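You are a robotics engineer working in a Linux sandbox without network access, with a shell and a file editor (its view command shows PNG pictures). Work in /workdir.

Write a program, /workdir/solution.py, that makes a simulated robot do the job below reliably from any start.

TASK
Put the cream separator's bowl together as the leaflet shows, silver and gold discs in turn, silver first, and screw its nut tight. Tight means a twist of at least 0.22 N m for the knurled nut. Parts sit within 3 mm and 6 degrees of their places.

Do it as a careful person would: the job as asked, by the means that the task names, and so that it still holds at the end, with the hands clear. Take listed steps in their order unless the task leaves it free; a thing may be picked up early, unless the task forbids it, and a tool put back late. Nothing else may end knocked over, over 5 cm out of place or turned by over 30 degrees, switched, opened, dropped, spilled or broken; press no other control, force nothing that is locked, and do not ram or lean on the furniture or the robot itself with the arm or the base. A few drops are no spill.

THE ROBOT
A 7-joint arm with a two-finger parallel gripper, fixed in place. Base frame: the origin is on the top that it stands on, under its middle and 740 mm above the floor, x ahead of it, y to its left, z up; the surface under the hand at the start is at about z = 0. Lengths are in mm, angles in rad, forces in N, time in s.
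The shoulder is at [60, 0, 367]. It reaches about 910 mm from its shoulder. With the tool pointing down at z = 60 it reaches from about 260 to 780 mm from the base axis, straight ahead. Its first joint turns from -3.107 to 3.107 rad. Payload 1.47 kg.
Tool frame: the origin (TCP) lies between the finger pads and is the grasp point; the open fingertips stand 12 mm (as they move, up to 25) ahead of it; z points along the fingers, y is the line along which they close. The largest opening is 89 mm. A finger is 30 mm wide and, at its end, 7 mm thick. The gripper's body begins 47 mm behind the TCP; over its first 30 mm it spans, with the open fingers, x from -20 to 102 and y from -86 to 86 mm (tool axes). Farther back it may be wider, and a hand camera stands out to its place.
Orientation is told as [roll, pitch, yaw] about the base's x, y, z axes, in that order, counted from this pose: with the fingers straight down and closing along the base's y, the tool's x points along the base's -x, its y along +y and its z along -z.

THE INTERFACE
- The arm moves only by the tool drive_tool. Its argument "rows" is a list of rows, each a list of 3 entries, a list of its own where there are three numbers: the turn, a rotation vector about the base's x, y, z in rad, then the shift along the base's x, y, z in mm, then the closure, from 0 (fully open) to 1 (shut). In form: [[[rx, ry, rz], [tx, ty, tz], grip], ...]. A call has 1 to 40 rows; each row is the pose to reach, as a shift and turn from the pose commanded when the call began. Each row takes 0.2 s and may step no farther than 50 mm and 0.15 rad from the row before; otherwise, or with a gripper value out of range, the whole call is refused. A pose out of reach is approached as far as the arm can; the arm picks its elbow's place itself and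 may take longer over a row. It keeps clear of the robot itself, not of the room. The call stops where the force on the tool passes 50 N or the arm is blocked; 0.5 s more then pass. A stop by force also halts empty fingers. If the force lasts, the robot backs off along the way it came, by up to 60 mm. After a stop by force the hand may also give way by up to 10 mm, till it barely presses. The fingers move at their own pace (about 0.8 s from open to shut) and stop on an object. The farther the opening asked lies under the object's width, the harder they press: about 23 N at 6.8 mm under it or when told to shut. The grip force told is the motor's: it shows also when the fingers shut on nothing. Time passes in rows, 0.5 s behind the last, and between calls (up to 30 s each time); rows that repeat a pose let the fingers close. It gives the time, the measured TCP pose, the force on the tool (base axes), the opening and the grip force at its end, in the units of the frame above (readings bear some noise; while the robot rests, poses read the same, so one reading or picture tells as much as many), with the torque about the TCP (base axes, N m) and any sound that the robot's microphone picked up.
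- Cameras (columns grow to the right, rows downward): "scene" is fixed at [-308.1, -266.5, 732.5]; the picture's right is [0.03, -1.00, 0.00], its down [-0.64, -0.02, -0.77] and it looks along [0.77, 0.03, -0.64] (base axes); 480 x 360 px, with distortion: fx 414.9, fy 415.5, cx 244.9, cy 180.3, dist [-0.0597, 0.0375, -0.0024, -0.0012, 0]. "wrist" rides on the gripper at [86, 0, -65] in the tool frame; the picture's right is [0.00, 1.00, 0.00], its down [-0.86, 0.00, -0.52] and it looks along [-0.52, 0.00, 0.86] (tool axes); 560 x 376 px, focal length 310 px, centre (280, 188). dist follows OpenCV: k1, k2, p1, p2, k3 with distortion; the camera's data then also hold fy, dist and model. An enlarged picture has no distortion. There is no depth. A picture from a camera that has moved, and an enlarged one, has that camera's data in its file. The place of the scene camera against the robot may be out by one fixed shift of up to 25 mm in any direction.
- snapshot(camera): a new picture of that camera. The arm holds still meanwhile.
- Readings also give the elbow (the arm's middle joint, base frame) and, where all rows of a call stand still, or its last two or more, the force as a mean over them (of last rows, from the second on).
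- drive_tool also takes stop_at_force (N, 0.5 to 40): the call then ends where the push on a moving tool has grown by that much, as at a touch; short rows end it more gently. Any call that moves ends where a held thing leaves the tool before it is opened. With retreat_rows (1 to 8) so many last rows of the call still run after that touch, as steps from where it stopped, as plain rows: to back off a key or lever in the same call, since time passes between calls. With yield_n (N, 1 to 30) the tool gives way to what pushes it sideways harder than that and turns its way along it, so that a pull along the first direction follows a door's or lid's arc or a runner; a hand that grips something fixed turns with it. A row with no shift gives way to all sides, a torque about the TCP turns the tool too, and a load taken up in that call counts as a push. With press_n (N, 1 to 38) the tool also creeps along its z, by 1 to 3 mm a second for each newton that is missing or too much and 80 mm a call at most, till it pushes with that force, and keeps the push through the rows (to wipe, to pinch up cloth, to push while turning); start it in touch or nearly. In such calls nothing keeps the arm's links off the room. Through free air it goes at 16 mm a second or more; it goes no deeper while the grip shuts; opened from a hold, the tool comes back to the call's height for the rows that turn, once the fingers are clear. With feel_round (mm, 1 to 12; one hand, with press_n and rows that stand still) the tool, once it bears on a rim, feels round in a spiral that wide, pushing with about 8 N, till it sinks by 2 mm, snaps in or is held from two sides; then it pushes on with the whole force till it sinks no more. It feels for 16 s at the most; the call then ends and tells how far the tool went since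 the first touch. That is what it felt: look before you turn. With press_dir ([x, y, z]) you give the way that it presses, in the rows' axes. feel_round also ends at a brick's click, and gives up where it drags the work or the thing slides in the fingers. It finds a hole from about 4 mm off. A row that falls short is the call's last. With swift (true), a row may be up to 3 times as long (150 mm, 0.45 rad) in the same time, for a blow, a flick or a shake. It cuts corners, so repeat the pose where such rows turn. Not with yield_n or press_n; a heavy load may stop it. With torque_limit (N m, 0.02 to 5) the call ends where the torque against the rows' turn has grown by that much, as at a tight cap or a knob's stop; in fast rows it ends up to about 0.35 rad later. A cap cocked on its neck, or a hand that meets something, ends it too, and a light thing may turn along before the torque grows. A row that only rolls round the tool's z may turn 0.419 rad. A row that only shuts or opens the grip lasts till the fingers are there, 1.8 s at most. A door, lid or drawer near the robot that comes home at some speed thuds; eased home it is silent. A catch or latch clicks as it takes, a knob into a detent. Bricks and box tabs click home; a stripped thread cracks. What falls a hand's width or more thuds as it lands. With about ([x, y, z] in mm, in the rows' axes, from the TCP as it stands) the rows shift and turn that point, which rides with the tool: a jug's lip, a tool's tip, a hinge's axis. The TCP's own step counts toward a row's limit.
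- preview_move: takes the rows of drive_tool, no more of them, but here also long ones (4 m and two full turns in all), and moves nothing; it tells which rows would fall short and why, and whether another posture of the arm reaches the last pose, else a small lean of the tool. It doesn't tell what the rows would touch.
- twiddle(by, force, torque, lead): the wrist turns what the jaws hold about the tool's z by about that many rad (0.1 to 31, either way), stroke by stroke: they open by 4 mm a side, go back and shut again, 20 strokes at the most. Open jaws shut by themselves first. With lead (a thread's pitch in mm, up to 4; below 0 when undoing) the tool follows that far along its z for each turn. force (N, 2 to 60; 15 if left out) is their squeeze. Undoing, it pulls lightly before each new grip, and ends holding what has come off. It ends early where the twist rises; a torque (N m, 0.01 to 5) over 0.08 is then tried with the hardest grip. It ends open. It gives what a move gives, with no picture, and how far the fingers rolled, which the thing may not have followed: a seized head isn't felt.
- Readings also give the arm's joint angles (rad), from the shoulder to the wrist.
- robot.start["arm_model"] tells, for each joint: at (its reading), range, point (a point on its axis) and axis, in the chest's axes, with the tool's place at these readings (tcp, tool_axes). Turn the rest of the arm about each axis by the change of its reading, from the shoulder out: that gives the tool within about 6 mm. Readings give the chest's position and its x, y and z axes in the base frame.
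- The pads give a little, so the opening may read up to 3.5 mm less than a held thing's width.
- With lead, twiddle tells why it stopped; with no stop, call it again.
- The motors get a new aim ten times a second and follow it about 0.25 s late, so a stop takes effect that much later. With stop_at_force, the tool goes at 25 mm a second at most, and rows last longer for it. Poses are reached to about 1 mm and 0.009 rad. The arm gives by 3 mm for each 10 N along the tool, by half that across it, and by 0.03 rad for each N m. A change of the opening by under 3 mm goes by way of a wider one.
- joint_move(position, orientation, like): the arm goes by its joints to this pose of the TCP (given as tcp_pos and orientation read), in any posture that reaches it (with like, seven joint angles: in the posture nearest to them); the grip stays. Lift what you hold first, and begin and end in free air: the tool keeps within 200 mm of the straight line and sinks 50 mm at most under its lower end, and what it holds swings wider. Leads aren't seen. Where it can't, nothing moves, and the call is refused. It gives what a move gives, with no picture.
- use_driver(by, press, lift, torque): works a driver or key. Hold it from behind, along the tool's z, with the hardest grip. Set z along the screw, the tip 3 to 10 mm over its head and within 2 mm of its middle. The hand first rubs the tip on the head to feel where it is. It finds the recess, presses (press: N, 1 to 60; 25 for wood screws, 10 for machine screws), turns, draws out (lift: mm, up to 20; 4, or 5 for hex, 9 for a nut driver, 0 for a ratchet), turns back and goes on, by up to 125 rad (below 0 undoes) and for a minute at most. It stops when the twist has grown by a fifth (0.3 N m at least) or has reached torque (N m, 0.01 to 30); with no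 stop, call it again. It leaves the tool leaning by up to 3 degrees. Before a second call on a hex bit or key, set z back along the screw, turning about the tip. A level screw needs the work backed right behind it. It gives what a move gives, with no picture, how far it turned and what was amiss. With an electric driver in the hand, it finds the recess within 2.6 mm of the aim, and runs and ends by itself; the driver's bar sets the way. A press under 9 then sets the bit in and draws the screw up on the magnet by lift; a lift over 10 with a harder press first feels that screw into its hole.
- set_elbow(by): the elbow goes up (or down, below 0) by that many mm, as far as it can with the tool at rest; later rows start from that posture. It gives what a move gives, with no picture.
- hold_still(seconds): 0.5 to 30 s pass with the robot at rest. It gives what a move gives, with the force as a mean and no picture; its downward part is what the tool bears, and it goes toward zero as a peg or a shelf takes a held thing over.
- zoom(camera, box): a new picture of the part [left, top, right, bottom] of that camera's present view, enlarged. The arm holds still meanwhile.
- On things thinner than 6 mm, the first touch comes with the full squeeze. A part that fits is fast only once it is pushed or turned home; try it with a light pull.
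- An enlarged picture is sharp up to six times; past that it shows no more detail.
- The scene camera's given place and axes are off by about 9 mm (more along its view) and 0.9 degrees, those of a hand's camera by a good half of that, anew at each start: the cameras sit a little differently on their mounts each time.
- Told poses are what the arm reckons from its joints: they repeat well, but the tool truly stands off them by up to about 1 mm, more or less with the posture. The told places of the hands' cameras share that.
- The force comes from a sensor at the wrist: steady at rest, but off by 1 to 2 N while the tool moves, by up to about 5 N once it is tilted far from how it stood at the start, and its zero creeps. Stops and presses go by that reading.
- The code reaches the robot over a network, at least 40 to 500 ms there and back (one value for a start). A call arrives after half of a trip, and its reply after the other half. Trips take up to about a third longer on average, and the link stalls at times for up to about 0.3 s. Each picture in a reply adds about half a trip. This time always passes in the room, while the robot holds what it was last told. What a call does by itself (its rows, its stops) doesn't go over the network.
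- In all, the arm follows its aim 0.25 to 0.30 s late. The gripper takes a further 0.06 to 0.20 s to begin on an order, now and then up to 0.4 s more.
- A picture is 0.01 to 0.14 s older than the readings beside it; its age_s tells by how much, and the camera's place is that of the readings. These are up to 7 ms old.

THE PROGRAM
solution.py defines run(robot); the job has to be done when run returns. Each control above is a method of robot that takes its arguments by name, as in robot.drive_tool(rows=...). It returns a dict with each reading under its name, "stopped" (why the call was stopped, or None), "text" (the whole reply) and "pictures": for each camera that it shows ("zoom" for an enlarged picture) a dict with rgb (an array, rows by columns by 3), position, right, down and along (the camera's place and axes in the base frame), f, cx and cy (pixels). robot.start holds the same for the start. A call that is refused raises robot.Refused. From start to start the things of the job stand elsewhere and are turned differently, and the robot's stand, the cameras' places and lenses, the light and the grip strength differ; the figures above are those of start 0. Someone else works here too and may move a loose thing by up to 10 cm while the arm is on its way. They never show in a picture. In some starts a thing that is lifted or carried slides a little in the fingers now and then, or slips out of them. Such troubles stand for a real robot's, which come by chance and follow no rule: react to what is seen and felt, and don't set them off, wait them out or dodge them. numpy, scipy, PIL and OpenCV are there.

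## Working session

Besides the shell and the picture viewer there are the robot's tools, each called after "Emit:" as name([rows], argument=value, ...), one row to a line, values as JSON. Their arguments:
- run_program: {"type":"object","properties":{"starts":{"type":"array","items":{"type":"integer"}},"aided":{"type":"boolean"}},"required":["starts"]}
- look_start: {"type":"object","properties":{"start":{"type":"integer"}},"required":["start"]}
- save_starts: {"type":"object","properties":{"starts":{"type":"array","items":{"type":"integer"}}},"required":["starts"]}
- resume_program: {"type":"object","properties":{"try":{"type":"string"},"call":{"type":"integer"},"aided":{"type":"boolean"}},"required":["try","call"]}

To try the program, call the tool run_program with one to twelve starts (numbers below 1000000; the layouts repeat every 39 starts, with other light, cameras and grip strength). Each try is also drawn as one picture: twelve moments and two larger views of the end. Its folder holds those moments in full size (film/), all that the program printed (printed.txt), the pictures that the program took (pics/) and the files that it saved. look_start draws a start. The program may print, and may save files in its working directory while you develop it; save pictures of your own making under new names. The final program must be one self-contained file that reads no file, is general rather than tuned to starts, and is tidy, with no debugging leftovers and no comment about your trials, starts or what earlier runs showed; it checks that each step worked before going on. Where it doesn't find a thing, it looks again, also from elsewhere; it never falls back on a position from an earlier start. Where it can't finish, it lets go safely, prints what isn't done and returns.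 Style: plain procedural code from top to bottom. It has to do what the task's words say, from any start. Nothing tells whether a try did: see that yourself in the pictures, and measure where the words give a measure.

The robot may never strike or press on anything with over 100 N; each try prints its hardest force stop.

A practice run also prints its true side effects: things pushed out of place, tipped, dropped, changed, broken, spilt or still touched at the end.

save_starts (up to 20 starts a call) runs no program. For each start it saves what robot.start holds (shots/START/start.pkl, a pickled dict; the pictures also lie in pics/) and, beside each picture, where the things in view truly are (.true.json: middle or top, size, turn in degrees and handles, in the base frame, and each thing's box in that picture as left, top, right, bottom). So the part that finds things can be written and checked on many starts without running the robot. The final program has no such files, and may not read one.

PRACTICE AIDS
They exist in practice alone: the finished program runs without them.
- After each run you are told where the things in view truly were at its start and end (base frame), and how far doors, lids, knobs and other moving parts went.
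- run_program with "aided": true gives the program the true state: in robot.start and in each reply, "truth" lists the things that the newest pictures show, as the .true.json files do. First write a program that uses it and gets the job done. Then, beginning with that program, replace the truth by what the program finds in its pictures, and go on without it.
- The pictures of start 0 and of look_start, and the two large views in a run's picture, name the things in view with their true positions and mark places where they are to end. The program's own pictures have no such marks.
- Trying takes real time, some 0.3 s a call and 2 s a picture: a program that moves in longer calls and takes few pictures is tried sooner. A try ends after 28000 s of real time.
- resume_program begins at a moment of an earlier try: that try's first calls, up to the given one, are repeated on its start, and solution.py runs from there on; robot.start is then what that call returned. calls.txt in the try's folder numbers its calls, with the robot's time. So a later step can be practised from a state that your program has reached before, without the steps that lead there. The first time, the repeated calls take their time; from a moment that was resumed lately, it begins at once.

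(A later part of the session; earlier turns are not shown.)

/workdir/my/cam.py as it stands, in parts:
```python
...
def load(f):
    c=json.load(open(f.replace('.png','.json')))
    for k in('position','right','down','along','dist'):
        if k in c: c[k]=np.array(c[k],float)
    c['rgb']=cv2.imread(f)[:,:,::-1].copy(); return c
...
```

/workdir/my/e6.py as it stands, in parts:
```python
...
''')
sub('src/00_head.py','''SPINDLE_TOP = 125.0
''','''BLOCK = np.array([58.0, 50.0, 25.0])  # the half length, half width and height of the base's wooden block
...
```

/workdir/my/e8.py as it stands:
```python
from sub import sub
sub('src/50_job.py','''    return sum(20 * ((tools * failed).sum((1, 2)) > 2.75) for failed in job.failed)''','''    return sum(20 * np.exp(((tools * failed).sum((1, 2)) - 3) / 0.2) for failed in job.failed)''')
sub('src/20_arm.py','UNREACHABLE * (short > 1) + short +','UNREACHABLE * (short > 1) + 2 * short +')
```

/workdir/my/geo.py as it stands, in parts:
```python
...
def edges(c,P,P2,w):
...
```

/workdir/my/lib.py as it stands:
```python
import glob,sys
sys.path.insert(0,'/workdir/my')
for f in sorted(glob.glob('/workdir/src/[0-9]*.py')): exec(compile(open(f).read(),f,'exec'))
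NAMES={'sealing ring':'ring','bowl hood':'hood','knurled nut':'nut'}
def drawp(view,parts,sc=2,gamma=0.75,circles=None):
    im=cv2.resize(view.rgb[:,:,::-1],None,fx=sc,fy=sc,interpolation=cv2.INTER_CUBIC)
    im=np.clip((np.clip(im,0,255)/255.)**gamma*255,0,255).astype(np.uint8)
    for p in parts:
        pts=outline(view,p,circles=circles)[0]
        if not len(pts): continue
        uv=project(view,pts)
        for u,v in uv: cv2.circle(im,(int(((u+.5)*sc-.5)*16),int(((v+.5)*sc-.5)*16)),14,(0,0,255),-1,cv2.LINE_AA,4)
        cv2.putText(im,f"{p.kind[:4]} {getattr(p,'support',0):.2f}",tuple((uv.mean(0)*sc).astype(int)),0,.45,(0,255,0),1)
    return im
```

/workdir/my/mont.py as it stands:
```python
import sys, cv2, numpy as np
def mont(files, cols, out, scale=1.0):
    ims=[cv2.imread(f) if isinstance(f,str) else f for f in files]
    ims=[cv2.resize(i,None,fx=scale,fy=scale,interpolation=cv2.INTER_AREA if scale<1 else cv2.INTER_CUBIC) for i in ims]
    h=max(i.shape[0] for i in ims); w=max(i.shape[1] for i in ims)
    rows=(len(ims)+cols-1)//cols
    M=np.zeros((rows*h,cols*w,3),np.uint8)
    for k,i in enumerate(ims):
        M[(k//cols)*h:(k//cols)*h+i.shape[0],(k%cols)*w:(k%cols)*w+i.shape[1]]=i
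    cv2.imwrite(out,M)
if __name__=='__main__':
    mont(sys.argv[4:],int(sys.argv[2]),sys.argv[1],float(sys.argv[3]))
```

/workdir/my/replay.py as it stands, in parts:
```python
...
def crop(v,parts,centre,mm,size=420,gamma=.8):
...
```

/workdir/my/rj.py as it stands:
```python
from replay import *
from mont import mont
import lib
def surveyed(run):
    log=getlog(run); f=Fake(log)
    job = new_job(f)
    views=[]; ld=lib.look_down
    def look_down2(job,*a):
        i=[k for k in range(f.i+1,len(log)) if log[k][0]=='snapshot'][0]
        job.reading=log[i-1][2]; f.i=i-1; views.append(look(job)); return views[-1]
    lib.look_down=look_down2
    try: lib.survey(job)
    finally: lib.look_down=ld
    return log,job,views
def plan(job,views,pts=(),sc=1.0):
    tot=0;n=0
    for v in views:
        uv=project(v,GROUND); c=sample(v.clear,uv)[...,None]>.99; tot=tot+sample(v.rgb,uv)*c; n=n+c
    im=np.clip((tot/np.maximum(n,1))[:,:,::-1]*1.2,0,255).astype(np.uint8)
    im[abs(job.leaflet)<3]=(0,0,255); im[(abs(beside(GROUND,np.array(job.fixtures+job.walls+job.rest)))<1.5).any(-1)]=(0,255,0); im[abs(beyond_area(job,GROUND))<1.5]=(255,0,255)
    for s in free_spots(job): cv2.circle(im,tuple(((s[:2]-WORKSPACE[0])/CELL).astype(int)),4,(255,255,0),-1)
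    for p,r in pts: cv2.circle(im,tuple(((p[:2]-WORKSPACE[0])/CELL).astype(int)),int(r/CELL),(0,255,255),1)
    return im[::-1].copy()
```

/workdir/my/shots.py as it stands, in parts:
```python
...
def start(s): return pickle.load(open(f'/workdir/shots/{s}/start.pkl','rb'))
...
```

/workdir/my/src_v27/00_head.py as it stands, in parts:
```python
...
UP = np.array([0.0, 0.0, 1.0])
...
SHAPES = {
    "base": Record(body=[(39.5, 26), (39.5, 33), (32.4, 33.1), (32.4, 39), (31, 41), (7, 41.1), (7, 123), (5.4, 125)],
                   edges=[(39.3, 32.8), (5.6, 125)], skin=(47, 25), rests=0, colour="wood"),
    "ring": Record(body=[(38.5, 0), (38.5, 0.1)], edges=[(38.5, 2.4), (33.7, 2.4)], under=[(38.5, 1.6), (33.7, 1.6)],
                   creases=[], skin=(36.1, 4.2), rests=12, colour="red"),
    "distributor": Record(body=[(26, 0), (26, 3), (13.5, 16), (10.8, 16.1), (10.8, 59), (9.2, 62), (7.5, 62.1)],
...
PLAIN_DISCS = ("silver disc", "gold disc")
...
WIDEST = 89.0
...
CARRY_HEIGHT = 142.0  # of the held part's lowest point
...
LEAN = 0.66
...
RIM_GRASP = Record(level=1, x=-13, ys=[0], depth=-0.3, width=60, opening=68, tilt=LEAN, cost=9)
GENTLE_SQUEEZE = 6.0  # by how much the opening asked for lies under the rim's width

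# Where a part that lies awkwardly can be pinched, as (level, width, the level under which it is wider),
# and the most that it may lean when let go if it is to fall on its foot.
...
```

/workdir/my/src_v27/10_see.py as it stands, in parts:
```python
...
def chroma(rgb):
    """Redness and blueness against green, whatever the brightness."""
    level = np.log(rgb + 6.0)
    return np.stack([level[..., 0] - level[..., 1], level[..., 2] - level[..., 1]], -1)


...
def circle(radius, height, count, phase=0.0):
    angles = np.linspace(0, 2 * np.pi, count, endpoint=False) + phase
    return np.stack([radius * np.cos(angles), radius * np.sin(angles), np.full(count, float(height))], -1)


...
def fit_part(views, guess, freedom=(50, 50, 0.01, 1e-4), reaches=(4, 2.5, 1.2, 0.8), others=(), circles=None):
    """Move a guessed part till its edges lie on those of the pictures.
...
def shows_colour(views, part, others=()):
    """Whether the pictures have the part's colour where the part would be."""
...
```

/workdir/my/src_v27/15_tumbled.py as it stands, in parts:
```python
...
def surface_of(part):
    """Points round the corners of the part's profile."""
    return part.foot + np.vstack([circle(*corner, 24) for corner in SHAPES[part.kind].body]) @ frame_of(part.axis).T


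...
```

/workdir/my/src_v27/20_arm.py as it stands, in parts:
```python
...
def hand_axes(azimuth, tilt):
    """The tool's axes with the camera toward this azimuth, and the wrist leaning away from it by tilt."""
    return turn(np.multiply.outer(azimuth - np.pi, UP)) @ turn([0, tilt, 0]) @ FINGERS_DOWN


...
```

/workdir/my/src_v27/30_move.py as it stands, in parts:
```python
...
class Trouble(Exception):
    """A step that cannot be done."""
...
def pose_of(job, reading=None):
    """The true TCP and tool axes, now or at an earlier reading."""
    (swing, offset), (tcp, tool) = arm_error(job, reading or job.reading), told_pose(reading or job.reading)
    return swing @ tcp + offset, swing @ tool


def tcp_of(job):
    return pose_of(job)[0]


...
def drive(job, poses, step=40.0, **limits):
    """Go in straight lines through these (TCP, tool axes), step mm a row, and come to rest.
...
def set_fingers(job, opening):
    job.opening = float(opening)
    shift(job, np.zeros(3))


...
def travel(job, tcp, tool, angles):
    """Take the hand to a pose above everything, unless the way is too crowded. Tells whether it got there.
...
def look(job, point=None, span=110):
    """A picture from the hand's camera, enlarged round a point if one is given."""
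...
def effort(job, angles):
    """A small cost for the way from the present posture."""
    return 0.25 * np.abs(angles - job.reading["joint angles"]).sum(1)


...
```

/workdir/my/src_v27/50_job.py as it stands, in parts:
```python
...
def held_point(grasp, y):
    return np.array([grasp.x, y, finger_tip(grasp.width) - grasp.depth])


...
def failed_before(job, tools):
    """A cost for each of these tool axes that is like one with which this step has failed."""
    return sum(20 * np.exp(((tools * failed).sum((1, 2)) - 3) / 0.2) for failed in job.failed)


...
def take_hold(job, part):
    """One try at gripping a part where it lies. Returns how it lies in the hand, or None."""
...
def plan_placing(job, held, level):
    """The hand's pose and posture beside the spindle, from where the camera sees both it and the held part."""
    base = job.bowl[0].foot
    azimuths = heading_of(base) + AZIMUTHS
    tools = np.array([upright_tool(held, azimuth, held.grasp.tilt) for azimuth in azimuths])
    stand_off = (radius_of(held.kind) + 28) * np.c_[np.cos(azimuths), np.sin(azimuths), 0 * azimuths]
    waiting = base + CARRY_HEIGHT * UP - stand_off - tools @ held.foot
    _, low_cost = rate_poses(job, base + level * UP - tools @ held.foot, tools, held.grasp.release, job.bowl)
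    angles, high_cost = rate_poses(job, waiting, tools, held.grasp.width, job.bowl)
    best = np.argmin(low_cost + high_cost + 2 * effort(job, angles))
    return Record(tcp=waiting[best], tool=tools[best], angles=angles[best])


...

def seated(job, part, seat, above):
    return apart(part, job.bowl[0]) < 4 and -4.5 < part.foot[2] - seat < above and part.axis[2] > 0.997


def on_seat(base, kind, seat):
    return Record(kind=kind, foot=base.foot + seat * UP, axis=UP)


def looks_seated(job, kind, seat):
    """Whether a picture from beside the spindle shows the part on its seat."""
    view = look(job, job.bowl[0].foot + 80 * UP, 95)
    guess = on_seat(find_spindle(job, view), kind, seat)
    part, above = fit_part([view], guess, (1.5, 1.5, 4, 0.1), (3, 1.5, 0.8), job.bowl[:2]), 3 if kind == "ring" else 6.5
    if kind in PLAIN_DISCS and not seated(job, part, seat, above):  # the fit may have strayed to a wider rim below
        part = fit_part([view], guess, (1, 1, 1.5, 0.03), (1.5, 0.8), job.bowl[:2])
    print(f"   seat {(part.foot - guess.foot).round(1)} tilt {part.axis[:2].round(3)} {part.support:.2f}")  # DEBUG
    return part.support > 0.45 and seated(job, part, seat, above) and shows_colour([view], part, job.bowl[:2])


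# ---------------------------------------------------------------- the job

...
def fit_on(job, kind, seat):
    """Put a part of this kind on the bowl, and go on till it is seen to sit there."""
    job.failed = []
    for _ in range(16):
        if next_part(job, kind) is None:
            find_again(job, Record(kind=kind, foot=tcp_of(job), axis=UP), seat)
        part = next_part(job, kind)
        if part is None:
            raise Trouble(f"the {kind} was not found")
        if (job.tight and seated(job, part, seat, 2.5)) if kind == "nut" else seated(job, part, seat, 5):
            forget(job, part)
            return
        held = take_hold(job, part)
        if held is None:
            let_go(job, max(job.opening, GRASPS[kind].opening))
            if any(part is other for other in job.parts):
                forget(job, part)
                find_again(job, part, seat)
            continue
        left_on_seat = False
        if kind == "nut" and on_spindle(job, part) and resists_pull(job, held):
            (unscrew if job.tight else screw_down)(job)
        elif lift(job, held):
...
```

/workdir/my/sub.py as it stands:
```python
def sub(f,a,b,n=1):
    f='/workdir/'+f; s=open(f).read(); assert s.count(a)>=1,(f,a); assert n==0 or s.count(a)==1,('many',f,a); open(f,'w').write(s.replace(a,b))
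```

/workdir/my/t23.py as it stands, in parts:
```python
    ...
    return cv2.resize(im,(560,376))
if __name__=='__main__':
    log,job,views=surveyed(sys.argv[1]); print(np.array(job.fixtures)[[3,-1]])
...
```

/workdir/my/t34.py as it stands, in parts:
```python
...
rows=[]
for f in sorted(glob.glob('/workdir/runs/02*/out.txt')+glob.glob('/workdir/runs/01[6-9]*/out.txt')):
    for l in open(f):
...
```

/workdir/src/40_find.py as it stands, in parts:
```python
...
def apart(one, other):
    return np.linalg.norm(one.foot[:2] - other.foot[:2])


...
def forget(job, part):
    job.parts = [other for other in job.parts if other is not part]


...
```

```bash
cd /workdir/my; cat > t35.py <<'E'
from rj import *
import sys
ims=[]
for run,ids in (('029_start145',(31,35,37,40)),('029_start154',(43,47,49,52))):
    log,job,views=surveyed(run); f=job.robot
    for i in ids:
        while log[i][0] not in('snapshot','zoom'): i+=1
        job.reading=log[i-1][2]; f.i=i-1
        v=look(job,job.bowl[0].foot+80*UP,95)
        ims.append(crop(v,[],job.bowl[0].foot+45*UP,125,size=360))
cv2.imwrite('m1.png',np.vstack([np.hstack(ims[:4]),np.hstack(ims[4:])]))
E
python t35.py; grep -h -A6 "pick ring" ../runs/02[3-9]*/out.txt | grep -c "seat"; for d in ../runs/02[0-9]*; do awk '/pick ring/{r=1} /pick distributor/{exit} r&&/ seat /{print FILENAME,$0}' $d/out.txt; done | sed 's/..\/runs\///; s/\/out.txt//' | awk '{print}' | sort -t'[' -k3 | awk -F'[][]' '{split($4,a," "); if (a[3]>1.5) print}'
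```

```text
39
020_start27 [29]    seat [-0.4  0.9  1.7] tilt [-0.     0.025] 0.92
022_start45 [38]    seat [-0.9  1.   4.5] tilt [-0.04  -0.069] 0.77
029_start145 [31]    seat [0.9 1.4 3.6] tilt [0.003 0.06 ] 0.58
023_start127 [29]    seat [1.1 0.6 1.6] tilt [0.033 0.05 ] 0.82
029_start154 [43]    seat [1.4 0.8 4. ] tilt [ 0.092 -0.057] 0.62
```

View /workdir/my/m1.png

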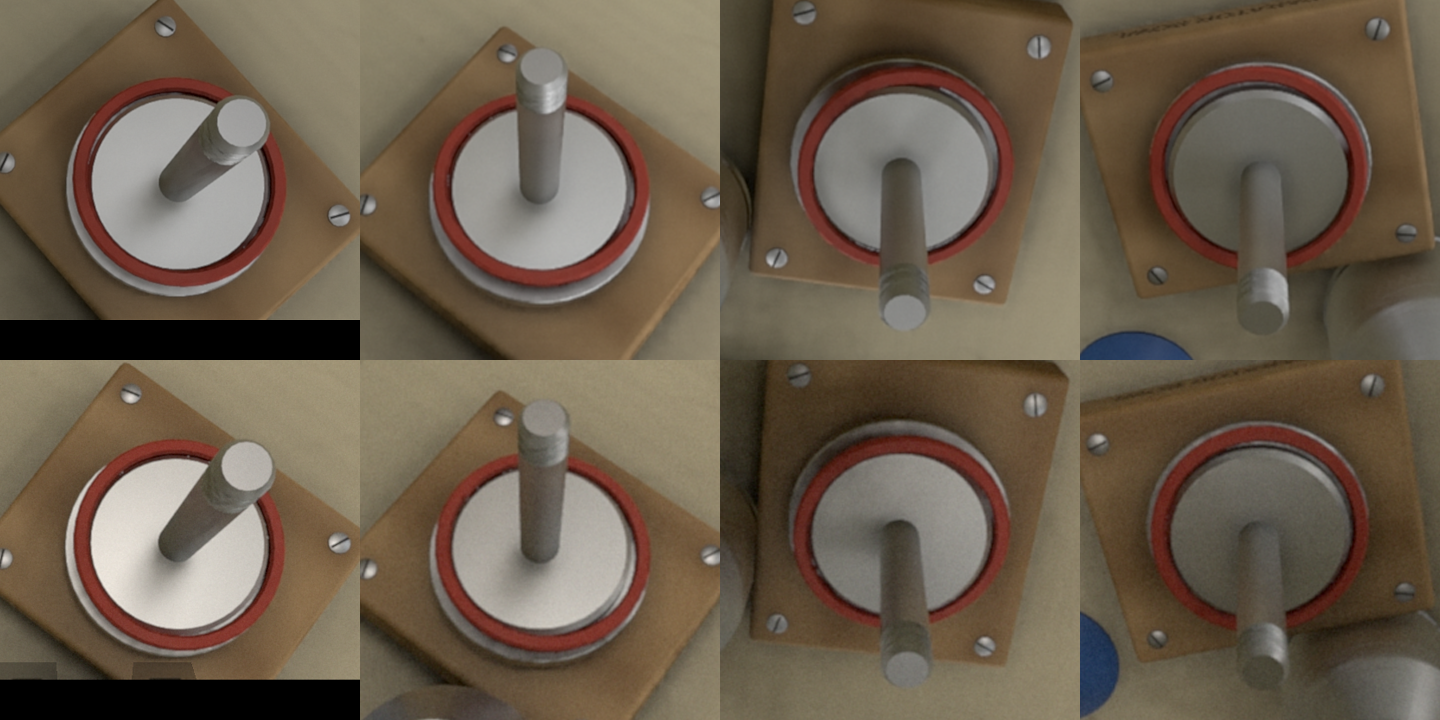

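```bash
cd /workdir/my; cat > e3.py <<'E'
from sub import sub
sub('src/00_head.py','''GENTLE_SQUEEZE = 6.0  # by how much the opening asked for lies under the rim's width
''','''GENTLE_SQUEEZE = 6.0  # by how much the opening asked for lies under the rim's width
FLANGE_GRASP = Record(x=-12, depth=3, width=79, release=WIDEST, tilt=LEAN)  # of the base, just under the ring
''')
sub('src/50_job.py','''    best = np.argmin(low_cost + high_cost + 2 * effort(job, angles))
''','''    best = np.argmin(low_cost + high_cost + 2 * effort(job, angles) + failed_before(job, tools))
''')
sub('src/50_job.py','''def seated(job, part, seat, above):
''','''def centre_ring(job, seat):
    """Shut the fingers on the flange under a ring that hangs askew. That pushes it to the middle, where it drops."""
    grasp = FLANGE_GRASP
    flange = Record(kind="ring", grasp=grasp, foot=held_point(grasp, 0), axis=UP @ hand_axes(0.0, grasp.tilt))
    plan = plan_placing(job, flange, seat)
    job.failed.append(plan.tool)
    if travel(job, plan.tcp, plan.tool, plan.angles):
        over = find_spindle(job, look(job, job.bowl[0].foot + 90 * UP, 80)).foot - plan.tool @ flange.foot
        high, near, low = ((over + level * UP, plan.tool) for level in (CARRY_HEIGHT, seat + 35, seat))
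        if drive(job, [high, near], step=20) and drive(job, [low], step=3.5, stop_at_force=5):
            set_fingers(job, grasp.width - GENTLE_SQUEEZE)
        print("   centre", plan.tool[:, 1].round(2), (tcp_of(job) - low[0]).round(1), job.reading["grip_width"], job.reading["ft_force"], (job.reading["stopped"] or "")[:40])  # DEBUG
        set_fingers(job, WIDEST)
        drive(job, [high, (plan.tcp, plan.tool)])


def seated(job, part, seat, above):
''')
sub('src/50_job.py','''        held = take_hold(job, part)
        if held is None:
''','''        if kind == "ring" and apart(part, job.bowl[0]) < 6:
            centre_ring(job, seat)
            if looks_seated(job, kind, seat):
                forget(job, part)
                return
            continue
        held = take_hold(job, part)
        if held is None:
''')
sub('src/50_job.py','''else seated(job, part, seat, 5):''','''else seated(job, part, seat, 3 if kind == "ring" else 5):''')
E
python e3.py; cat > exp_ring.py <<'E'


import sys as _sys
_find_spindle, _fit_on = find_spindle, fit_on
_S = Record(done=False)
def find_spindle(job, view, others=()):
    part = _find_spindle(job, view, others)
    if not _S.done and _sys._getframe(1).f_code.co_name == "put_on":
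        rng = np.random.default_rng(int(abs(job.robot.start["pictures"]["wrist"]["rgb"].astype(int).sum())))
        off = circle(rng.uniform(*_OFF), 0, 1, rng.uniform(0, 6.3))[0]
        part.foot = part.foot + off; _S.done = True
        print("OFFSET", off.round(1), pose_of(job)[1][:, 1].round(2))
    return part
_OFF = (2.2, 4)
def fit_on(job, kind, seat):
    if kind != "ring": raise Trouble("end of the experiment")
    _fit_on(job, kind, seat)
E
cd ..; sh mkx.sh ring
```

```text
(no output)
```

Emit:
run_program(starts=[145,154,146,147])

```text
start 145: the program ran to its end; ended at 66 s after 33 calls; force stops 0; side effects: none; picture: runs/030_start145/film.png
truly, at the start (base frame, mm): silver disc middle [314.0, -6.0, 32.0], turned -47.0 degrees; gold disc middle [221.0, -31.0, 32.0], turned -47.0 degrees; silver disc middle [282.0, -97.0, 32.0], turned -47.0 degrees; gold disc middle [346.0, 85.0, 32.0], turned -47.0 degrees; silver disc middle [468.0, -47.0, 32.0], turned -47.0 degrees; gold disc middle [253.0, 60.0, 32.0], turned -47.0 degrees; silver disc middle [344.0, -163.0, 32.0], turned -47.0 degrees; gold disc middle [375.0, -72.0, 32.0], turned -47.0 degrees; silver disc middle [437.0, -138.0, 32.0], turned -47.0 degrees; gold disc middle [407.0, 19.0, 32.0], turned -47.0 degrees; sealing ring middle [634.0, -104.0, 14.0], turned -43.0 degrees; distributor middle [811.0, -244.0, 31.0], turned -23.0 degrees; necked disc middle [650.0, -253.0, 17.0], turned -44.0 degrees; bowl hood middle [547.0, -176.0, 41.0], turned -61.0 degrees; knurled nut middle [468.0, 95.0, 7.0], turned -127.0 degrees; drying board middle [345.0, -39.0, 22.0], turned -47.0 degrees
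truly, at the end (base frame, mm): silver disc middle [314.0, -6.0, 32.0], turned -47.0 degrees; gold disc middle [221.0, -31.0, 32.0], turned -47.0 degrees; silver disc middle [282.0, -97.0, 32.0], turned -47.0 degrees; gold disc middle [346.0, 85.0, 32.0], turned -47.0 degrees; silver disc middle [468.0, -47.0, 32.0], turned -47.0 degrees; gold disc middle [253.0, 60.0, 32.0], turned -47.0 degrees; silver disc middle [344.0, -163.0, 32.0], turned -47.0 degrees; gold disc middle [375.0, -72.0, 32.0], turned -47.0 degrees; silver disc middle [437.0, -138.0, 32.0], turned -47.0 degrees; gold disc middle [407.0, 19.0, 32.0], turned -47.0 degrees; sealing ring middle [519.0, -272.0, 40.0], turned -77.0 degrees; distributor middle [811.0, -244.0, 31.0], turned -23.0 degrees; necked disc middle [650.0, -253.0, 17.0], turned -44.0 degrees; bowl hood middle [547.0, -176.0, 41.0], turned -61.0 degrees; knurled nut middle [468.0, 95.0, 7.0], turned -127.0 degrees; ring rest middle [634.0, -105.0, 6.0], turned -43.0 degrees
[31] Stopped: end of the experiment. Not put on: distributor, silver disc, gold disc, silver disc, gold disc, silver disc, gold disc, silver disc, gold disc, silver disc, gold disc, necked disc, hood, nut.

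start 154: the program ran to its end; ended at 107 s after 45 calls; force stops 0; side effects: none; picture: runs/030_start154/film.png
truly, at the start (base frame, mm): silver disc middle [295.0, -73.0, 32.0], turned -44.0 degrees; gold disc middle [203.0, -102.0, 32.0], turned -44.0 degrees; silver disc middle [268.0, -165.0, 32.0], turned -44.0 degrees; gold disc middle [322.0, 20.0, 32.0], turned -44.0 degrees; silver disc middle [451.0, -106.0, 32.0], turned -44.0 degrees; gold disc middle [231.0, -10.0, 32.0], turned -44.0 degrees; silver disc middle [332.0, -228.0, 32.0], turned -44.0 degrees; gold disc middle [359.0, -135.0, 32.0], turned -44.0 degrees; silver disc middle [424.0, -198.0, 32.0], turned -44.0 degrees; gold disc middle [387.0, -43.0, 32.0], turned -44.0 degrees; sealing ring middle [730.0, -195.0, 14.0], turned -41.0 degrees; distributor middle [836.0, -294.0, 31.0], turned -89.0 degrees; necked disc middle [665.0, -344.0, 17.0], turned -150.0 degrees; bowl hood middle [594.0, -228.0, 41.0], turned -20.0 degrees; knurled nut middle [387.0, 69.0, 7.0], turned 81.0 degrees; drying board middle [327.0, -104.0, 22.0], turned -44.0 degrees
truly, at the end (base frame, mm): silver disc middle [295.0, -73.0, 32.0], turned -44.0 degrees; gold disc middle [203.0, -102.0, 32.0], turned -44.0 degrees; silver disc middle [268.0, -165.0, 32.0], turned -44.0 degrees; gold disc middle [322.0, 20.0, 32.0], turned -44.0 degrees; silver disc middle [451.0, -106.0, 32.0], turned -44.0 degrees; gold disc middle [231.0, -10.0, 32.0], turned -44.0 degrees; silver disc middle [332.0, -228.0, 32.0], turned -44.0 degrees; gold disc middle [359.0, -135.0, 32.0], turned -44.0 degrees; silver disc middle [424.0, -198.0, 32.0], turned -44.0 degrees; gold disc middle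 [387.0, -43.0, 32.0], turned -44.0 degrees; sealing ring middle [552.0, -311.0, 35.0], turned -98.0 degrees; distributor middle [836.0, -294.0, 31.0], turned -89.0 degrees; necked disc middle [665.0, -344.0, 17.0], turned -150.0 degrees; bowl hood middle [594.0, -228.0, 41.0], turned -20.0 degrees; knurled nut middle [387.0, 69.0, 7.0], turned 81.0 degrees; ring rest middle [730.0, -194.0, 6.0], turned -41.0 degrees
[43] Stopped: end of the experiment. Not put on: distributor, silver disc, gold disc, silver disc, gold disc, silver disc, gold disc, silver disc, gold disc, silver disc, gold disc, necked disc, hood, nut.

start 146: the program ran to its end; ended at 85 s after 47 calls; force stops 0; side effects: none; picture: runs/030_start146/film.png
truly, at the start (base frame, mm): silver disc middle [601.0, 369.0, 32.0], turned -150.0 degrees; gold disc middle [597.0, 465.0, 32.0], turned -150.0 degrees; silver disc middle [519.0, 419.0, 32.0], turned -150.0 degrees; gold disc middle [683.0, 318.0, 32.0], turned -150.0 degrees; silver disc middle [528.0, 227.0, 32.0], turned -150.0 degrees; gold disc middle [679.0, 414.0, 32.0], turned -150.0 degrees; silver disc middle [442.0, 374.0, 32.0], turned -150.0 degrees; gold disc middle [523.0, 323.0, 32.0], turned -150.0 degrees; silver disc middle [446.0, 278.0, 32.0], turned -150.0 degrees; gold disc middle [605.0, 273.0, 32.0], turned -150.0 degrees; sealing ring middle [513.0, 25.0, 14.0], turned -135.0 degrees; distributor middle [315.0, -110.0, 31.0], turned 176.0 degrees; necked disc middle [409.0, -29.0, 17.0], turned 12.0 degrees; bowl hood middle [257.0, 79.0, 41.0], turned -116.0 degrees; knurled nut middle [628.0, 121.0, 7.0], turned 172.0 degrees
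truly, at the end (base frame, mm): silver disc middle [601.0, 369.0, 32.0], turned -150.0 degrees; gold disc middle [597.0, 465.0, 32.0], turned -150.0 degrees; silver disc middle [519.0, 419.0, 32.0], turned -150.0 degrees; gold disc middle [683.0, 318.0, 32.0], turned -150.0 degrees; silver disc middle [528.0, 227.0, 32.0], turned -150.0 degrees; gold disc middle [679.0, 414.0, 32.0], turned -150.0 degrees; silver disc middle [442.0, 374.0, 32.0], turned -150.0 degrees; gold disc middle [523.0, 323.0, 32.0], turned -150.0 degrees; silver disc middle [446.0, 278.0, 32.0], turned -150.0 degrees; gold disc middle [605.0, 273.0, 32.0], turned -150.0 degrees; sealing ring middle [326.0, 154.0, 39.0], turned -78.0 degrees; distributor middle [315.0, -110.0, 31.0], turned 176.0 degrees; necked disc middle [409.0, -29.0, 17.0], turned 12.0 degrees; bowl hood middle [257.0, 79.0, 41.0], turned -116.0 degrees; knurled nut middle [628.0, 121.0, 7.0], turned 172.0 degrees; drying board middle [562.0, 346.0, 22.0], turned -150.0 degrees
[45] Stopped: end of the experiment. Not put on: distributor, silver disc, gold disc, silver disc, gold disc, silver disc, gold disc, silver disc, gold disc, silver disc, gold disc, necked disc, hood, nut.

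start 147: the program ran to its end; ended at 85 s after 41 calls; force stops 0; side effects: none; picture: runs/030_start147/film.png
truly, at the start (base frame, mm): silver disc middle [253.0, 697.0, 32.0], turned -100.0 degrees; gold disc middle [177.0, 755.0, 32.0], turned -100.0 degrees; silver disc middle [161.0, 667.0, 32.0], turned -100.0 degrees; gold disc middle [344.0, 726.0, 32.0], turned -100.0 degrees; silver disc middle [313.0, 549.0, 32.0], turned -100.0 degrees; gold disc middle [268.0, 785.0, 32.0], turned -100.0 degrees; silver disc middle [146.0, 578.0, 32.0], turned -100.0 degrees; gold disc middle [237.0, 608.0, 32.0], turned -100.0 degrees; silver disc middle [222.0, 519.0, 32.0], turned -100.0 degrees; gold disc middle [329.0, 638.0, 32.0], turned -100.0 degrees; sealing ring middle [428.0, 354.0, 14.0], turned -82.0 degrees; distributor middle [476.0, 150.0, 31.0], turned -180.0 degrees; necked disc middle [260.0, 185.0, 17.0], turned 46.0 degrees; bowl hood middle [315.0, 361.0, 41.0], turned -77.0 degrees; knurled nut middle [440.0, 592.0, 7.0], turned -128.0 degrees
truly, at the end (base frame, mm): silver disc middle [253.0, 697.0, 32.0], turned -100.0 degrees; gold disc middle [177.0, 755.0, 32.0], turned -100.0 degrees; silver disc middle [161.0, 667.0, 32.0], turned -100.0 degrees; gold disc middle [344.0, 726.0, 32.0], turned -100.0 degrees; silver disc middle [313.0, 549.0, 32.0], turned -100.0 degrees; gold disc middle [268.0, 785.0, 32.0], turned -100.0 degrees; silver disc middle [146.0, 578.0, 32.0], turned -100.0 degrees; gold disc middle [237.0, 608.0, 32.0], turned -100.0 degrees; silver disc middle [222.0, 519.0, 32.0], turned -100.0 degrees; gold disc middle [329.0, 638.0, 32.0], turned -100.0 degrees; sealing ring middle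 [220.0, 340.0, 35.0], turned -31.0 degrees; distributor middle [476.0, 150.0, 31.0], turned -180.0 degrees; necked disc middle [260.0, 185.0, 17.0], turned 46.0 degrees; bowl hood middle [315.0, 361.0, 41.0], turned -77.0 degrees; knurled nut middle [440.0, 592.0, 7.0], turned -128.0 degrees; drying board middle [245.0, 652.0, 22.0], turned -100.0 degrees
[39] Stopped: end of the experiment. Not put on: distributor, silver disc, gold disc, silver disc, gold disc, silver disc, gold disc, silver disc, gold disc, silver disc, gold disc, necked disc, hood, nut.
```

```bash
cd /workdir/my; for s in 145 154 146 147; do echo == $s; sed -n '2,$p' ../runs/030_start$s/out.txt | grep -v "close\|short\|Stopped" | cut -c1-140; done
```

```text
== 145
[15] pick ring at [ 633.4 -105.4   12. ] cost 9.9 depth 0.0 grasp (2, -8, 6, 0.66) z [ 0.61  0.   -0.79]
[24]    held moved [-0.4 -0.5  0.6] tilt [-0.052 -0.066 -0.036] 0.65
[25] OFFSET [2.2 3.1 0. ] [-1.   -0.06 -0.  ]
[25]    spindle [2.3 3.2 0. ] 0.82
[28]    reached 47.6 of 47.5 F [0.4, -0.3, 0.6] w 5.6 
[31]    seat [-1.  -0.5 -1.5] tilt [-0.043 -0.05 ] 0.60
== 154
[27] pick ring at [ 728.3 -194.    12. ] cost 7.9 depth 0.0 grasp (2, -8, 6, 0.66) z [ 0.61  0.   -0.79]
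[36]    held moved [-0.2 -0.7  0. ] tilt [-0.011 -0.041 -0.007] 0.80
[37] OFFSET [-0.6 -2.2  0. ] [-0.99  0.13  0.  ]
[37]    spindle [-0.1 -2.2  0. ] 0.77
[40]    reached 47.5 of 47.5 F [0.2, 0.3, 0.3] w 6.6 stopped in row 26: the force o
[43]    seat [-0.3 -0.  -2.3] tilt [0.012 0.048] 1.00
== 146
[13] pick ring at [513.5  25.2  12. ] cost 8.3 depth 0.0 grasp (2, -8, 6, 0.66) z [ 0.61  0.   -0.79]
[22]    held moved [-0.3 -0.  -0.5] tilt [-0.015  0.029 -0.011] 0.77
[23] OFFSET [ 2.1 -2.   0. ] [-0.96 -0.27  0.  ]
[23]    spindle [ 2.2 -2.3  0. ] 0.65
[26]    reached 48.5 of 47.5 F [0.5, -0.4, -0.1] w 6.8 stopped in row 26: the force o
[29]    seat [ 0.1 -0.9  1.2] tilt [ 0.    -0.096] 0.80
[29] LEFT ring [326. 157.  33.] 14.0 None
[38]    examine ring [326. 157.  50.] (array([325.9, 155.4,  31.2]), array([-0.1 , -0.17, -0.98]), 0.84)
[42]    centre [-1.  -0.1  0. ] [-0.3 -0.  22.5] 88.8 [-0.3, -0.3, 0.2] stopped in row 6: the force on the tool 
[45]    seat [ 0.1 -0.8  2.4] tilt [-0.001 -0.076] 0.85
== 147
[21] pick ring at [427.1 354.1  12. ] cost 7.3 depth 0.0 grasp (2, -8, 6, 0.66) z [ 0.61  0.   -0.79]
[30]    held moved [0.1 0.3 0.3] tilt [-0.053 -0.058 -0.036] 0.69
[31] OFFSET [ 2.4 -2.9  0. ] [-0.51 -0.86  0.  ]
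[31]    spindle [ 1.6 -2.9  0. ] 0.69
[34]    reached 51.6 of 47.5 F [-0.3, 0.2, 0.7] w 6.8 stopped in row 26: the force o
[35]    reached 51.5 of 47.5 F [0.0, 0.3, 0.0] w 6.8 stopped in row 4: the force on
[36]    reached 51.5 of 47.5 F [-0.1, -0.2, 1.1] w 6.8 stopped in row 4: the force on
[39]    seat [-0.2  0.2 -0.4] tilt [ 0.006 -0.006] 0.85
```

```bash
cd /workdir/my; cat > t36.py <<'E'
from rj import *
import glob,re,pickle,os
from multiprocessing import Pool
def one(d):
    run=d.split('/')[-1]; out=[]
    try:
        txt=open(d+'/out.txt').read().split('pick distributor')[0]
        ids=[int(m) for m in re.findall(r'\[(\d+)\]\s+seat',txt)]
        lib.print=lambda *a,**k:None
        log,job,views=surveyed(run); f=job.robot
        for i in ids:
            job.reading=log[i-1][2]; f.i=i-1
            v=look(job,job.bowl[0].foot+80*UP,95)
            base=find_spindle(job,v); out.append((run,i,vars(v),vars(base)))
    except Exception as e: print(run,repr(e))
    return out
if __name__=='__main__':
    ds=sorted(glob.glob('/workdir/runs/02[3789]*')+glob.glob('/workdir/runs/030*'))
    with Pool(8) as p: r=sum(p.map(one,ds),[])
    for x in r: x[2].pop('reading',None)
    pickle.dump(r,open('/tmp/rings.pkl','wb')); print(len(r))
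E
nproc; time python t36.py
cat > t37.py <<'E'
from rj import *
import pickle
R=pickle.load(open('/tmp/rings.pkl','rb')); ims=[]
BAD={('029_start145',31),('029_start154',43),('030_start145',31),('030_start146',29),('030_start146',45)}
for run,i,v,b in R:
    v=Record(**v); b=Record(**b); g=on_seat(b,'ring',33)
    red=np.clip(chroma(cv2.GaussianBlur(v.rgb,(0,0),1.5))[...,0]-v.tint[0],.3,.7)
    v2=Record(**{**vars(v),'soft':np.dstack([red]*3).astype(np.float32)})
    p=fit_part([v2],g,(4,4,4,.1),(4,2.5,1.5,.8),[b])
    high=p.foot[2]-33+36*np.hypot(*p.axis[:2])
    print(run[2:],i,'BAD' if (run,i) in BAD else '   ',(p.foot-g.foot).round(1),p.axis[:2].round(2),round(p.support,2),'high',round(high,1))
    if (run,i) in BAD or len(ims)<3: ims.append(crop(Record(**{**vars(v),'rgb':np.dstack([red]*3)*600-170}),[(p,[b],None)],g.foot,100,size=320))
cv2.imwrite('m1.png',np.vstack([np.hstack(ims[:4]),np.hstack(ims[4:8])]))
E
python t37.py
```

```text
2
027_start130 IndexError('list index out of range')
44
3_start120 29     [-0.  -0.7 -0.8] [-0.02  0.01] 0.88 high -0.2
3_start121 29     [ 0.  -0.2 -1.1] [-0.01  0.02] 0.97 high -0.3
3_start122 29     [ 0.1 -1.  -3.5] [-0.01  0.03] 0.85 high -2.5
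3_start123 28     [ 0.5 -0.  -1.4] [0.   0.01] 1.0 high -1.0
3_start124 29     [-2.3  0.7  3. ] [-0.09  0.04] 0.73 high 6.5
3_start125 31     [ 1.  -0.2 -1.9] [-0.03  0.02] 0.84 high -0.5
3_start126 31     [ 0.4 -0.5 -2.7] [0.01 0.04] 0.92 high -1.2
3_start127 29     [1.3 0.6 2.1] [0.06 0.07] 0.64 high 5.6
3_start128 29     [-0.5  0.2 -1.1] [-0.02 -0.  ] 0.94 high -0.2
3_start45 28     [ 0.3 -0.1 -0.6] [-0.01  0.02] 1.0 high 0.0
7_start129 48     [-0.7 -0.  -1.1] [-0.    0.01] 0.91 high -0.6
7_start131 48     [ 0.3 -0.1 -1.5] [0.03 0.02] 0.9 high -0.3
7_start132 37     [ 0.4  0.7 -2.1] [-0.04  0.  ] 0.95 high -0.8
7_start133 48     [-0.4  0.2 -0.7] [-0.02  0.01] 0.98 high 0.3
7_start134 61     [ 0.6 -0.2 -2.1] [-0.01  0.01] 0.91 high -1.7
8_start123 28     [ 0.1 -0.4 -2.1] [-0.02  0.02] 1.0 high -0.9
8_start128 29     [ 0.1 -0.4 -1. ] [-0.02  0.  ] 0.98 high -0.3
8_start130 37     [ 0.4  0.4 -1.3] [-0.01  0.03] 0.95 high -0.2
8_start132 37     [ 0.2  0.6 -1.5] [-0.02  0.01] 0.95 high -0.6
8_start135 29     [ 0.3 -0.  -1.9] [-0.03  0.  ] 1.0 high -0.6
8_start136 29     [-0.5  0.4 -1.5] [0.02 0.03] 0.97 high -0.2
8_start137 31     [ 0.6  0.3 -2.5] [0.01 0.03] 0.72 high -1.4
8_start138 29     [ 0.2  0.6 -2.6] [0.02 0.01] 0.93 high -1.7
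8_start139 29     [ 0.  -0.  -0.9] [-0.02  0.01] 0.99 high -0.1
8_start140 34     [-0.7 -0.4 -1.6] [0.01 0.01] 0.86 high -1.2
8_start141 33     [ 0.1 -0.4 -1.4] [0.01 0.02] 0.99 high -0.5
8_start142 34     [ 0.7 -0.6 -1.8] [-0.    0.02] 0.88 high -1.1
9_start143 28     [ 0.5  0.2 -2.3] [-0.03  0.02] 0.89 high -0.9
9_start144 29     [-0.1  0.4 -0. ] [0.01 0.01] 0.99 high 0.5
9_start145 31 BAD [-1.3 -2.   0.4] [-0.   -0.06] 0.65 high 2.6
9_start146 29     [-0.1  0.4 -1.2] [-0.02  0.01] 0.93 high -0.4
9_start147 45     [-0.5  0.4 -1.1] [-0.01  0.03] 0.99 high 0.1
9_start148 29     [ 0.1  0.8 -2. ] [ 0.   -0.01] 0.93 high -1.4
9_start149 31     [ 0.5 -0.  -1.9] [-0.02  0.02] 0.98 high -0.6
9_start150 29     [-0.2  1.3 -0.8] [-0.01  0.  ] 0.95 high -0.4
9_start151 31     [-0.3 -0.4 -1.3] [-0.01  0.02] 0.98 high -0.3
9_start152 36     [ 0.9 -0.4 -2.4] [ 0.02 -0.02] 0.89 high -1.6
9_start153 37     [-0.1  0.1 -1.2] [-0.    0.01] 0.98 high -0.7
9_start154 43 BAD [-2.1 -0.3  0.1] [-0.07  0.01] 0.58 high 2.6
0_start145 31 BAD [-0.2  0.6  0.4] [-0.1  -0.13] 0.29 high 6.1
0_start146 29 BAD [ 0.3 -1.3  1.6] [-0.   -0.07] 0.56 high 4.1
0_start146 45 BAD [ 0.1 -1.2  2.8] [ 0.03 -0.07] 0.54 high 5.6
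0_start147 39     [-0.2  0.2 -1.3] [0.01 0.03] 0.93 high -0.3
0_start154 43     [-0.7 -0.3 -2.9] [0.01 0.04] 0.79 high -1.3
real	4m37.892s
user	8m41.731s
sys	0m21.118s
```

View /workdir/my/m1.png

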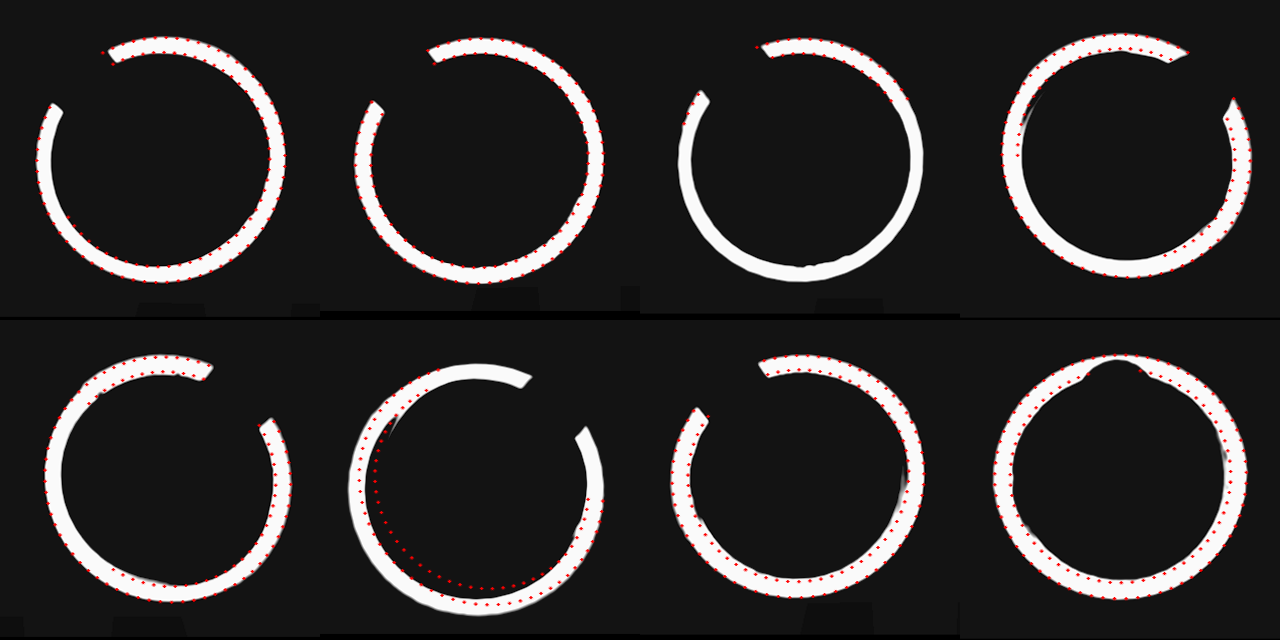

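```bash
cd /workdir/my; cat > t37.py <<'E'
from rj import *
import pickle
R=pickle.load(open('/tmp/rings.pkl','rb'))
BAD={('029_start145',31),('029_start154',43),('030_start145',31),('030_start146',29),('030_start146',45),('023_start124',29),('023_start127',29)}
for name,lo,hi,circ,fr,re,oth in (('outer',.3,.7,[(38.5,2.4)],(4,4,4,.1),(5,2.5,1.5,.8),0),('outer hi',.45,.85,[(38.5,2.4)],(4,4,4,.1),(5,2.5,1.5,.8),0),
      ('both',.45,.85,None,(4,4,4,.1),(5,2.5,1.5,.8),0),('outer flat',.45,.85,[(38.5,2.4)],(4,4,4,1e-4),(5,2.5,1.5,.8),0)):
    good,bad=[],[]
    for run,i,v,b in R:
        v=Record(**v); b=Record(**b); g=on_seat(b,'ring',33)
        red=np.clip(chroma(cv2.GaussianBlur(v.rgb,(0,0),1.5))[...,:1]-v.tint[0],lo,hi).repeat(3,-1).astype(np.float32)
        p=fit_part([Record(**{**vars(v),'soft':red})],g,fr,re,[],circ)
        (bad if (run,i) in BAD else good).append([p.foot[2]-33,np.hypot(*p.axis[:2]),np.hypot(*(p.foot-g.foot)[:2]),p.foot[2]-33+36*np.hypot(*p.axis[:2]),p.support])
    good,bad=np.array(good),np.array(bad)
    print(name,'z tilt off high support\n good min',good.min(0).round(2),'max',good.max(0).round(2),'mean',good.mean(0).round(2)); print(bad.round(2))
E
python t37.py; for s in 124 127; do grep -A9 "pick hood" ../runs/023_start$s/out.txt | cut -c1-120 | grep "reached\|seat"; grep -i "sealing ring" ../runs/023_start$s/printed.txt | tail -1 | cut -c1-100; done
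```

```text
outer z tilt off high support
 good min [-4.48  0.    0.02 -2.63  0.9 ] max [-0.63  0.05  1.58  0.49  0.93] mean [-1.95  0.03  0.63 -0.89  0.91]
[[ 3.9   0.11  2.39  7.77  0.91]
 [ 2.83  0.1   1.48  6.43  0.89]
 [ 1.19  0.07  2.31  3.8   0.89]
 [ 1.12  0.08  1.95  4.09  0.9 ]
 [-1.64  0.1   0.72  2.1   0.53]
 [ 2.58  0.08  1.26  5.36  0.9 ]
 [ 3.28  0.08  1.1   6.26  1.  ]]
outer hi z tilt off high support
 good min [-5.54  0.    0.12 -3.67  0.9 ] max [-1.83  0.05  1.79 -0.82  0.93] mean [-3.09  0.03  0.71 -2.08  0.91]
[[ 2.8   0.11  2.49  6.68  0.91]
 [ 1.83  0.1   1.58  5.38  0.87]
 [ 0.42  0.08  2.5   3.26  0.9 ]
 [ 0.08  0.08  2.2   3.07  0.9 ]
 [-2.48  0.09  0.67  0.94  0.54]
 [ 1.53  0.08  1.45  4.4   0.9 ]
 [ 2.22  0.09  1.3   5.28  1.  ]]
both z tilt off high support
 good min [-5.07  0.01  0.14 -3.23  0.5 ] max [-0.76  0.05  1.62 -0.1   0.89] mean [-2.53  0.03  0.66 -1.5   0.7 ]
[[ 2.6   0.1   2.44  6.22  0.77]
 [ 1.61  0.11  1.64  5.47  0.66]
 [ 0.1   0.08  2.51  2.83  0.76]
 [-0.72  0.07  2.27  1.84  0.64]
 [-2.3   0.1   0.98  1.35  0.43]
 [ 1.03  0.08  1.55  3.95  0.65]
 [ 1.74  0.08  1.41  4.8   0.64]]
outer flat z tilt off high support
 good min [-4.57  0.    0.14 -4.57  0.87] max [-1.14  0.    1.73 -1.14  0.93] mean [-2.51  0.    0.68 -2.51  0.91]
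[[-0.24  0.    2.48 -0.24  0.66]
 [-0.58  0.    1.52 -0.58  0.73]
 [-1.38  0.    2.92 -1.38  0.66]
 [-0.97  0.    2.55 -0.97  0.63]
 [-7.26  0.    1.44 -7.26  0.46]
 [ 0.29  0.    1.77  0.29  0.67]
 [-0.05  0.    1.52 -0.05  0.8 ]]
[272]    reached 36.6 of 35.5 F [-0.4, -0.1, -0.1] w 37.2 stopped in row 30: the force o
[275]    seat [-1.5  1.1 -2.5] tilt [ 0.018 -0.013] 0.91
[274]    reached 36.5 of 35.5 F [0.2, -0.1, -0.8] w 37.2 
[277]    seat [-0.7  1.2 -1.1] tilt [ 0.007 -0.012] 0.89
```

```bash
cd /workdir/my; cat > e4.py <<'E'
from sub import sub
import re
sub('src/00_head.py','release=WIDEST, tilt=LEAN)  # of the base','release=WIDEST, tilt=0.78)  # of the base')
s=open('/workdir/src/50_job.py').read()
a=s.index('def centre_ring'); b=s.index('def seated(')
s=s[:a]+s[b:]
a=s.index('def looks_seated'); b=s.index('# ---------------------------------------------------------------- the job')
s=s[:a]+'''def ring_lies_flat(view, guess):
    """Whether the ring's outline lies low all round. Only redness counts, since steel edges run close beside it."""
    view.soft = np.clip(chroma(cv2.GaussianBlur(view.rgb, (0, 0), 1.5))[..., :1] - view.tint[0], 0.3, 0.7)
    view.soft = view.soft.repeat(3, -1).astype(np.float32)
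    ring = fit_part([view], guess, (4, 4, 4, 0.1), (5, 2.5, 1.5, 0.8), circles=SHAPES["ring"].edges[:1])
    print(f"   ring {(ring.foot - guess.foot).round(1)} tilt {ring.axis[:2].round(3)} {ring.support:.2f}")  # DEBUG
    return ring.support > 0.75 and apart(ring, guess) < 4 and surface_of(ring)[:, 2].max() < guess.foot[2] + 2


def looks_seated(job, kind, seat):
    """Whether a picture from beside the spindle shows the part on its seat."""
    view = look(job, job.bowl[0].foot + 80 * UP, 95)
    guess = on_seat(find_spindle(job, view), kind, seat)
    if kind == "ring":
        return ring_lies_flat(view, guess)
    part = fit_part([view], guess, (1.5, 1.5, 4, 0.1), (3, 1.5, 0.8), job.bowl[:2])
    if kind in PLAIN_DISCS and not seated(job, part, seat, 6.5):  # the fit may have strayed to a wider rim below
        part = fit_part([view], guess, (1, 1, 1.5, 0.03), (1.5, 0.8), job.bowl[:2])
    print(f"   seat {(part.foot - guess.foot).round(1)} tilt {part.axis[:2].round(3)} {part.support:.2f}")  # DEBUG
    return part.support > 0.45 and seated(job, part, seat, 6.5) and shows_colour([view], part, job.bowl[:2])


def centre_ring(job, seat):
    """Shut the fingers on the flange under a ring that hangs askew. That pushes it to the middle, where it drops.

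    Tells whether it then looks seated.
    """
    grasp = FLANGE_GRASP
    flange = Record(kind="ring", grasp=grasp, foot=held_point(grasp, 0), axis=UP @ hand_axes(0.0, grasp.tilt))
    plan = plan_placing(job, flange, seat)
    job.failed.append(plan.tool)
    if not travel(job, plan.tcp, plan.tool, plan.angles):
        return False
    over = find_spindle(job, look(job, job.bowl[0].foot + 90 * UP, 80)).foot - plan.tool @ flange.foot
    high, near, low = ((over + level * UP, plan.tool) for level in (CARRY_HEIGHT, seat + 45, seat))
    if drive(job, [high, near], step=20) and drive(job, [low], step=3.5, stop_at_force=5):
        set_fingers(job, grasp.width - GENTLE_SQUEEZE)
    print("   centre", plan.tool[:, 1].round(2), (tcp_of(job) - low[0]).round(1), job.reading["grip_width"], job.reading["ft_force"], (job.reading["stopped"] or "")[:40])  # DEBUG
    set_fingers(job, WIDEST)
    return drive(job, [high, (plan.tcp, plan.tool)]) and looks_seated(job, "ring", seat)


'''+s[b:]
open('/workdir/src/50_job.py','w').write(s)
sub('src/50_job.py','''        if kind == "ring" and apart(part, job.bowl[0]) < 6:
            centre_ring(job, seat)
            if looks_seated(job, kind, seat):
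                forget(job, part)
                return
            continue
''','')
sub('src/50_job.py','''        if (job.tight and seated(job, part, seat, 2.5)) if kind == "nut" else seated(job, part, seat, 3 if kind == "ring" else 5):
''','''        if kind == "ring" and apart(part, job.bowl[0]) < 6:
            if not any(centre_ring(job, seat) for _ in range(4)):
                print("The ring still looks askew; the hood has to press it home.")
            forget(job, part)
            return
        if (job.tight and seated(job, part, seat, 2.5)) if kind == "nut" else seated(job, part, seat, 5):
''')
E
python e4.py; sed -i 's/_OFF = (2.2, 4)/_OFF = (3, 5)/' exp_ring.py; cd ..; sh mkx.sh ring
```

```text
(no output)
```

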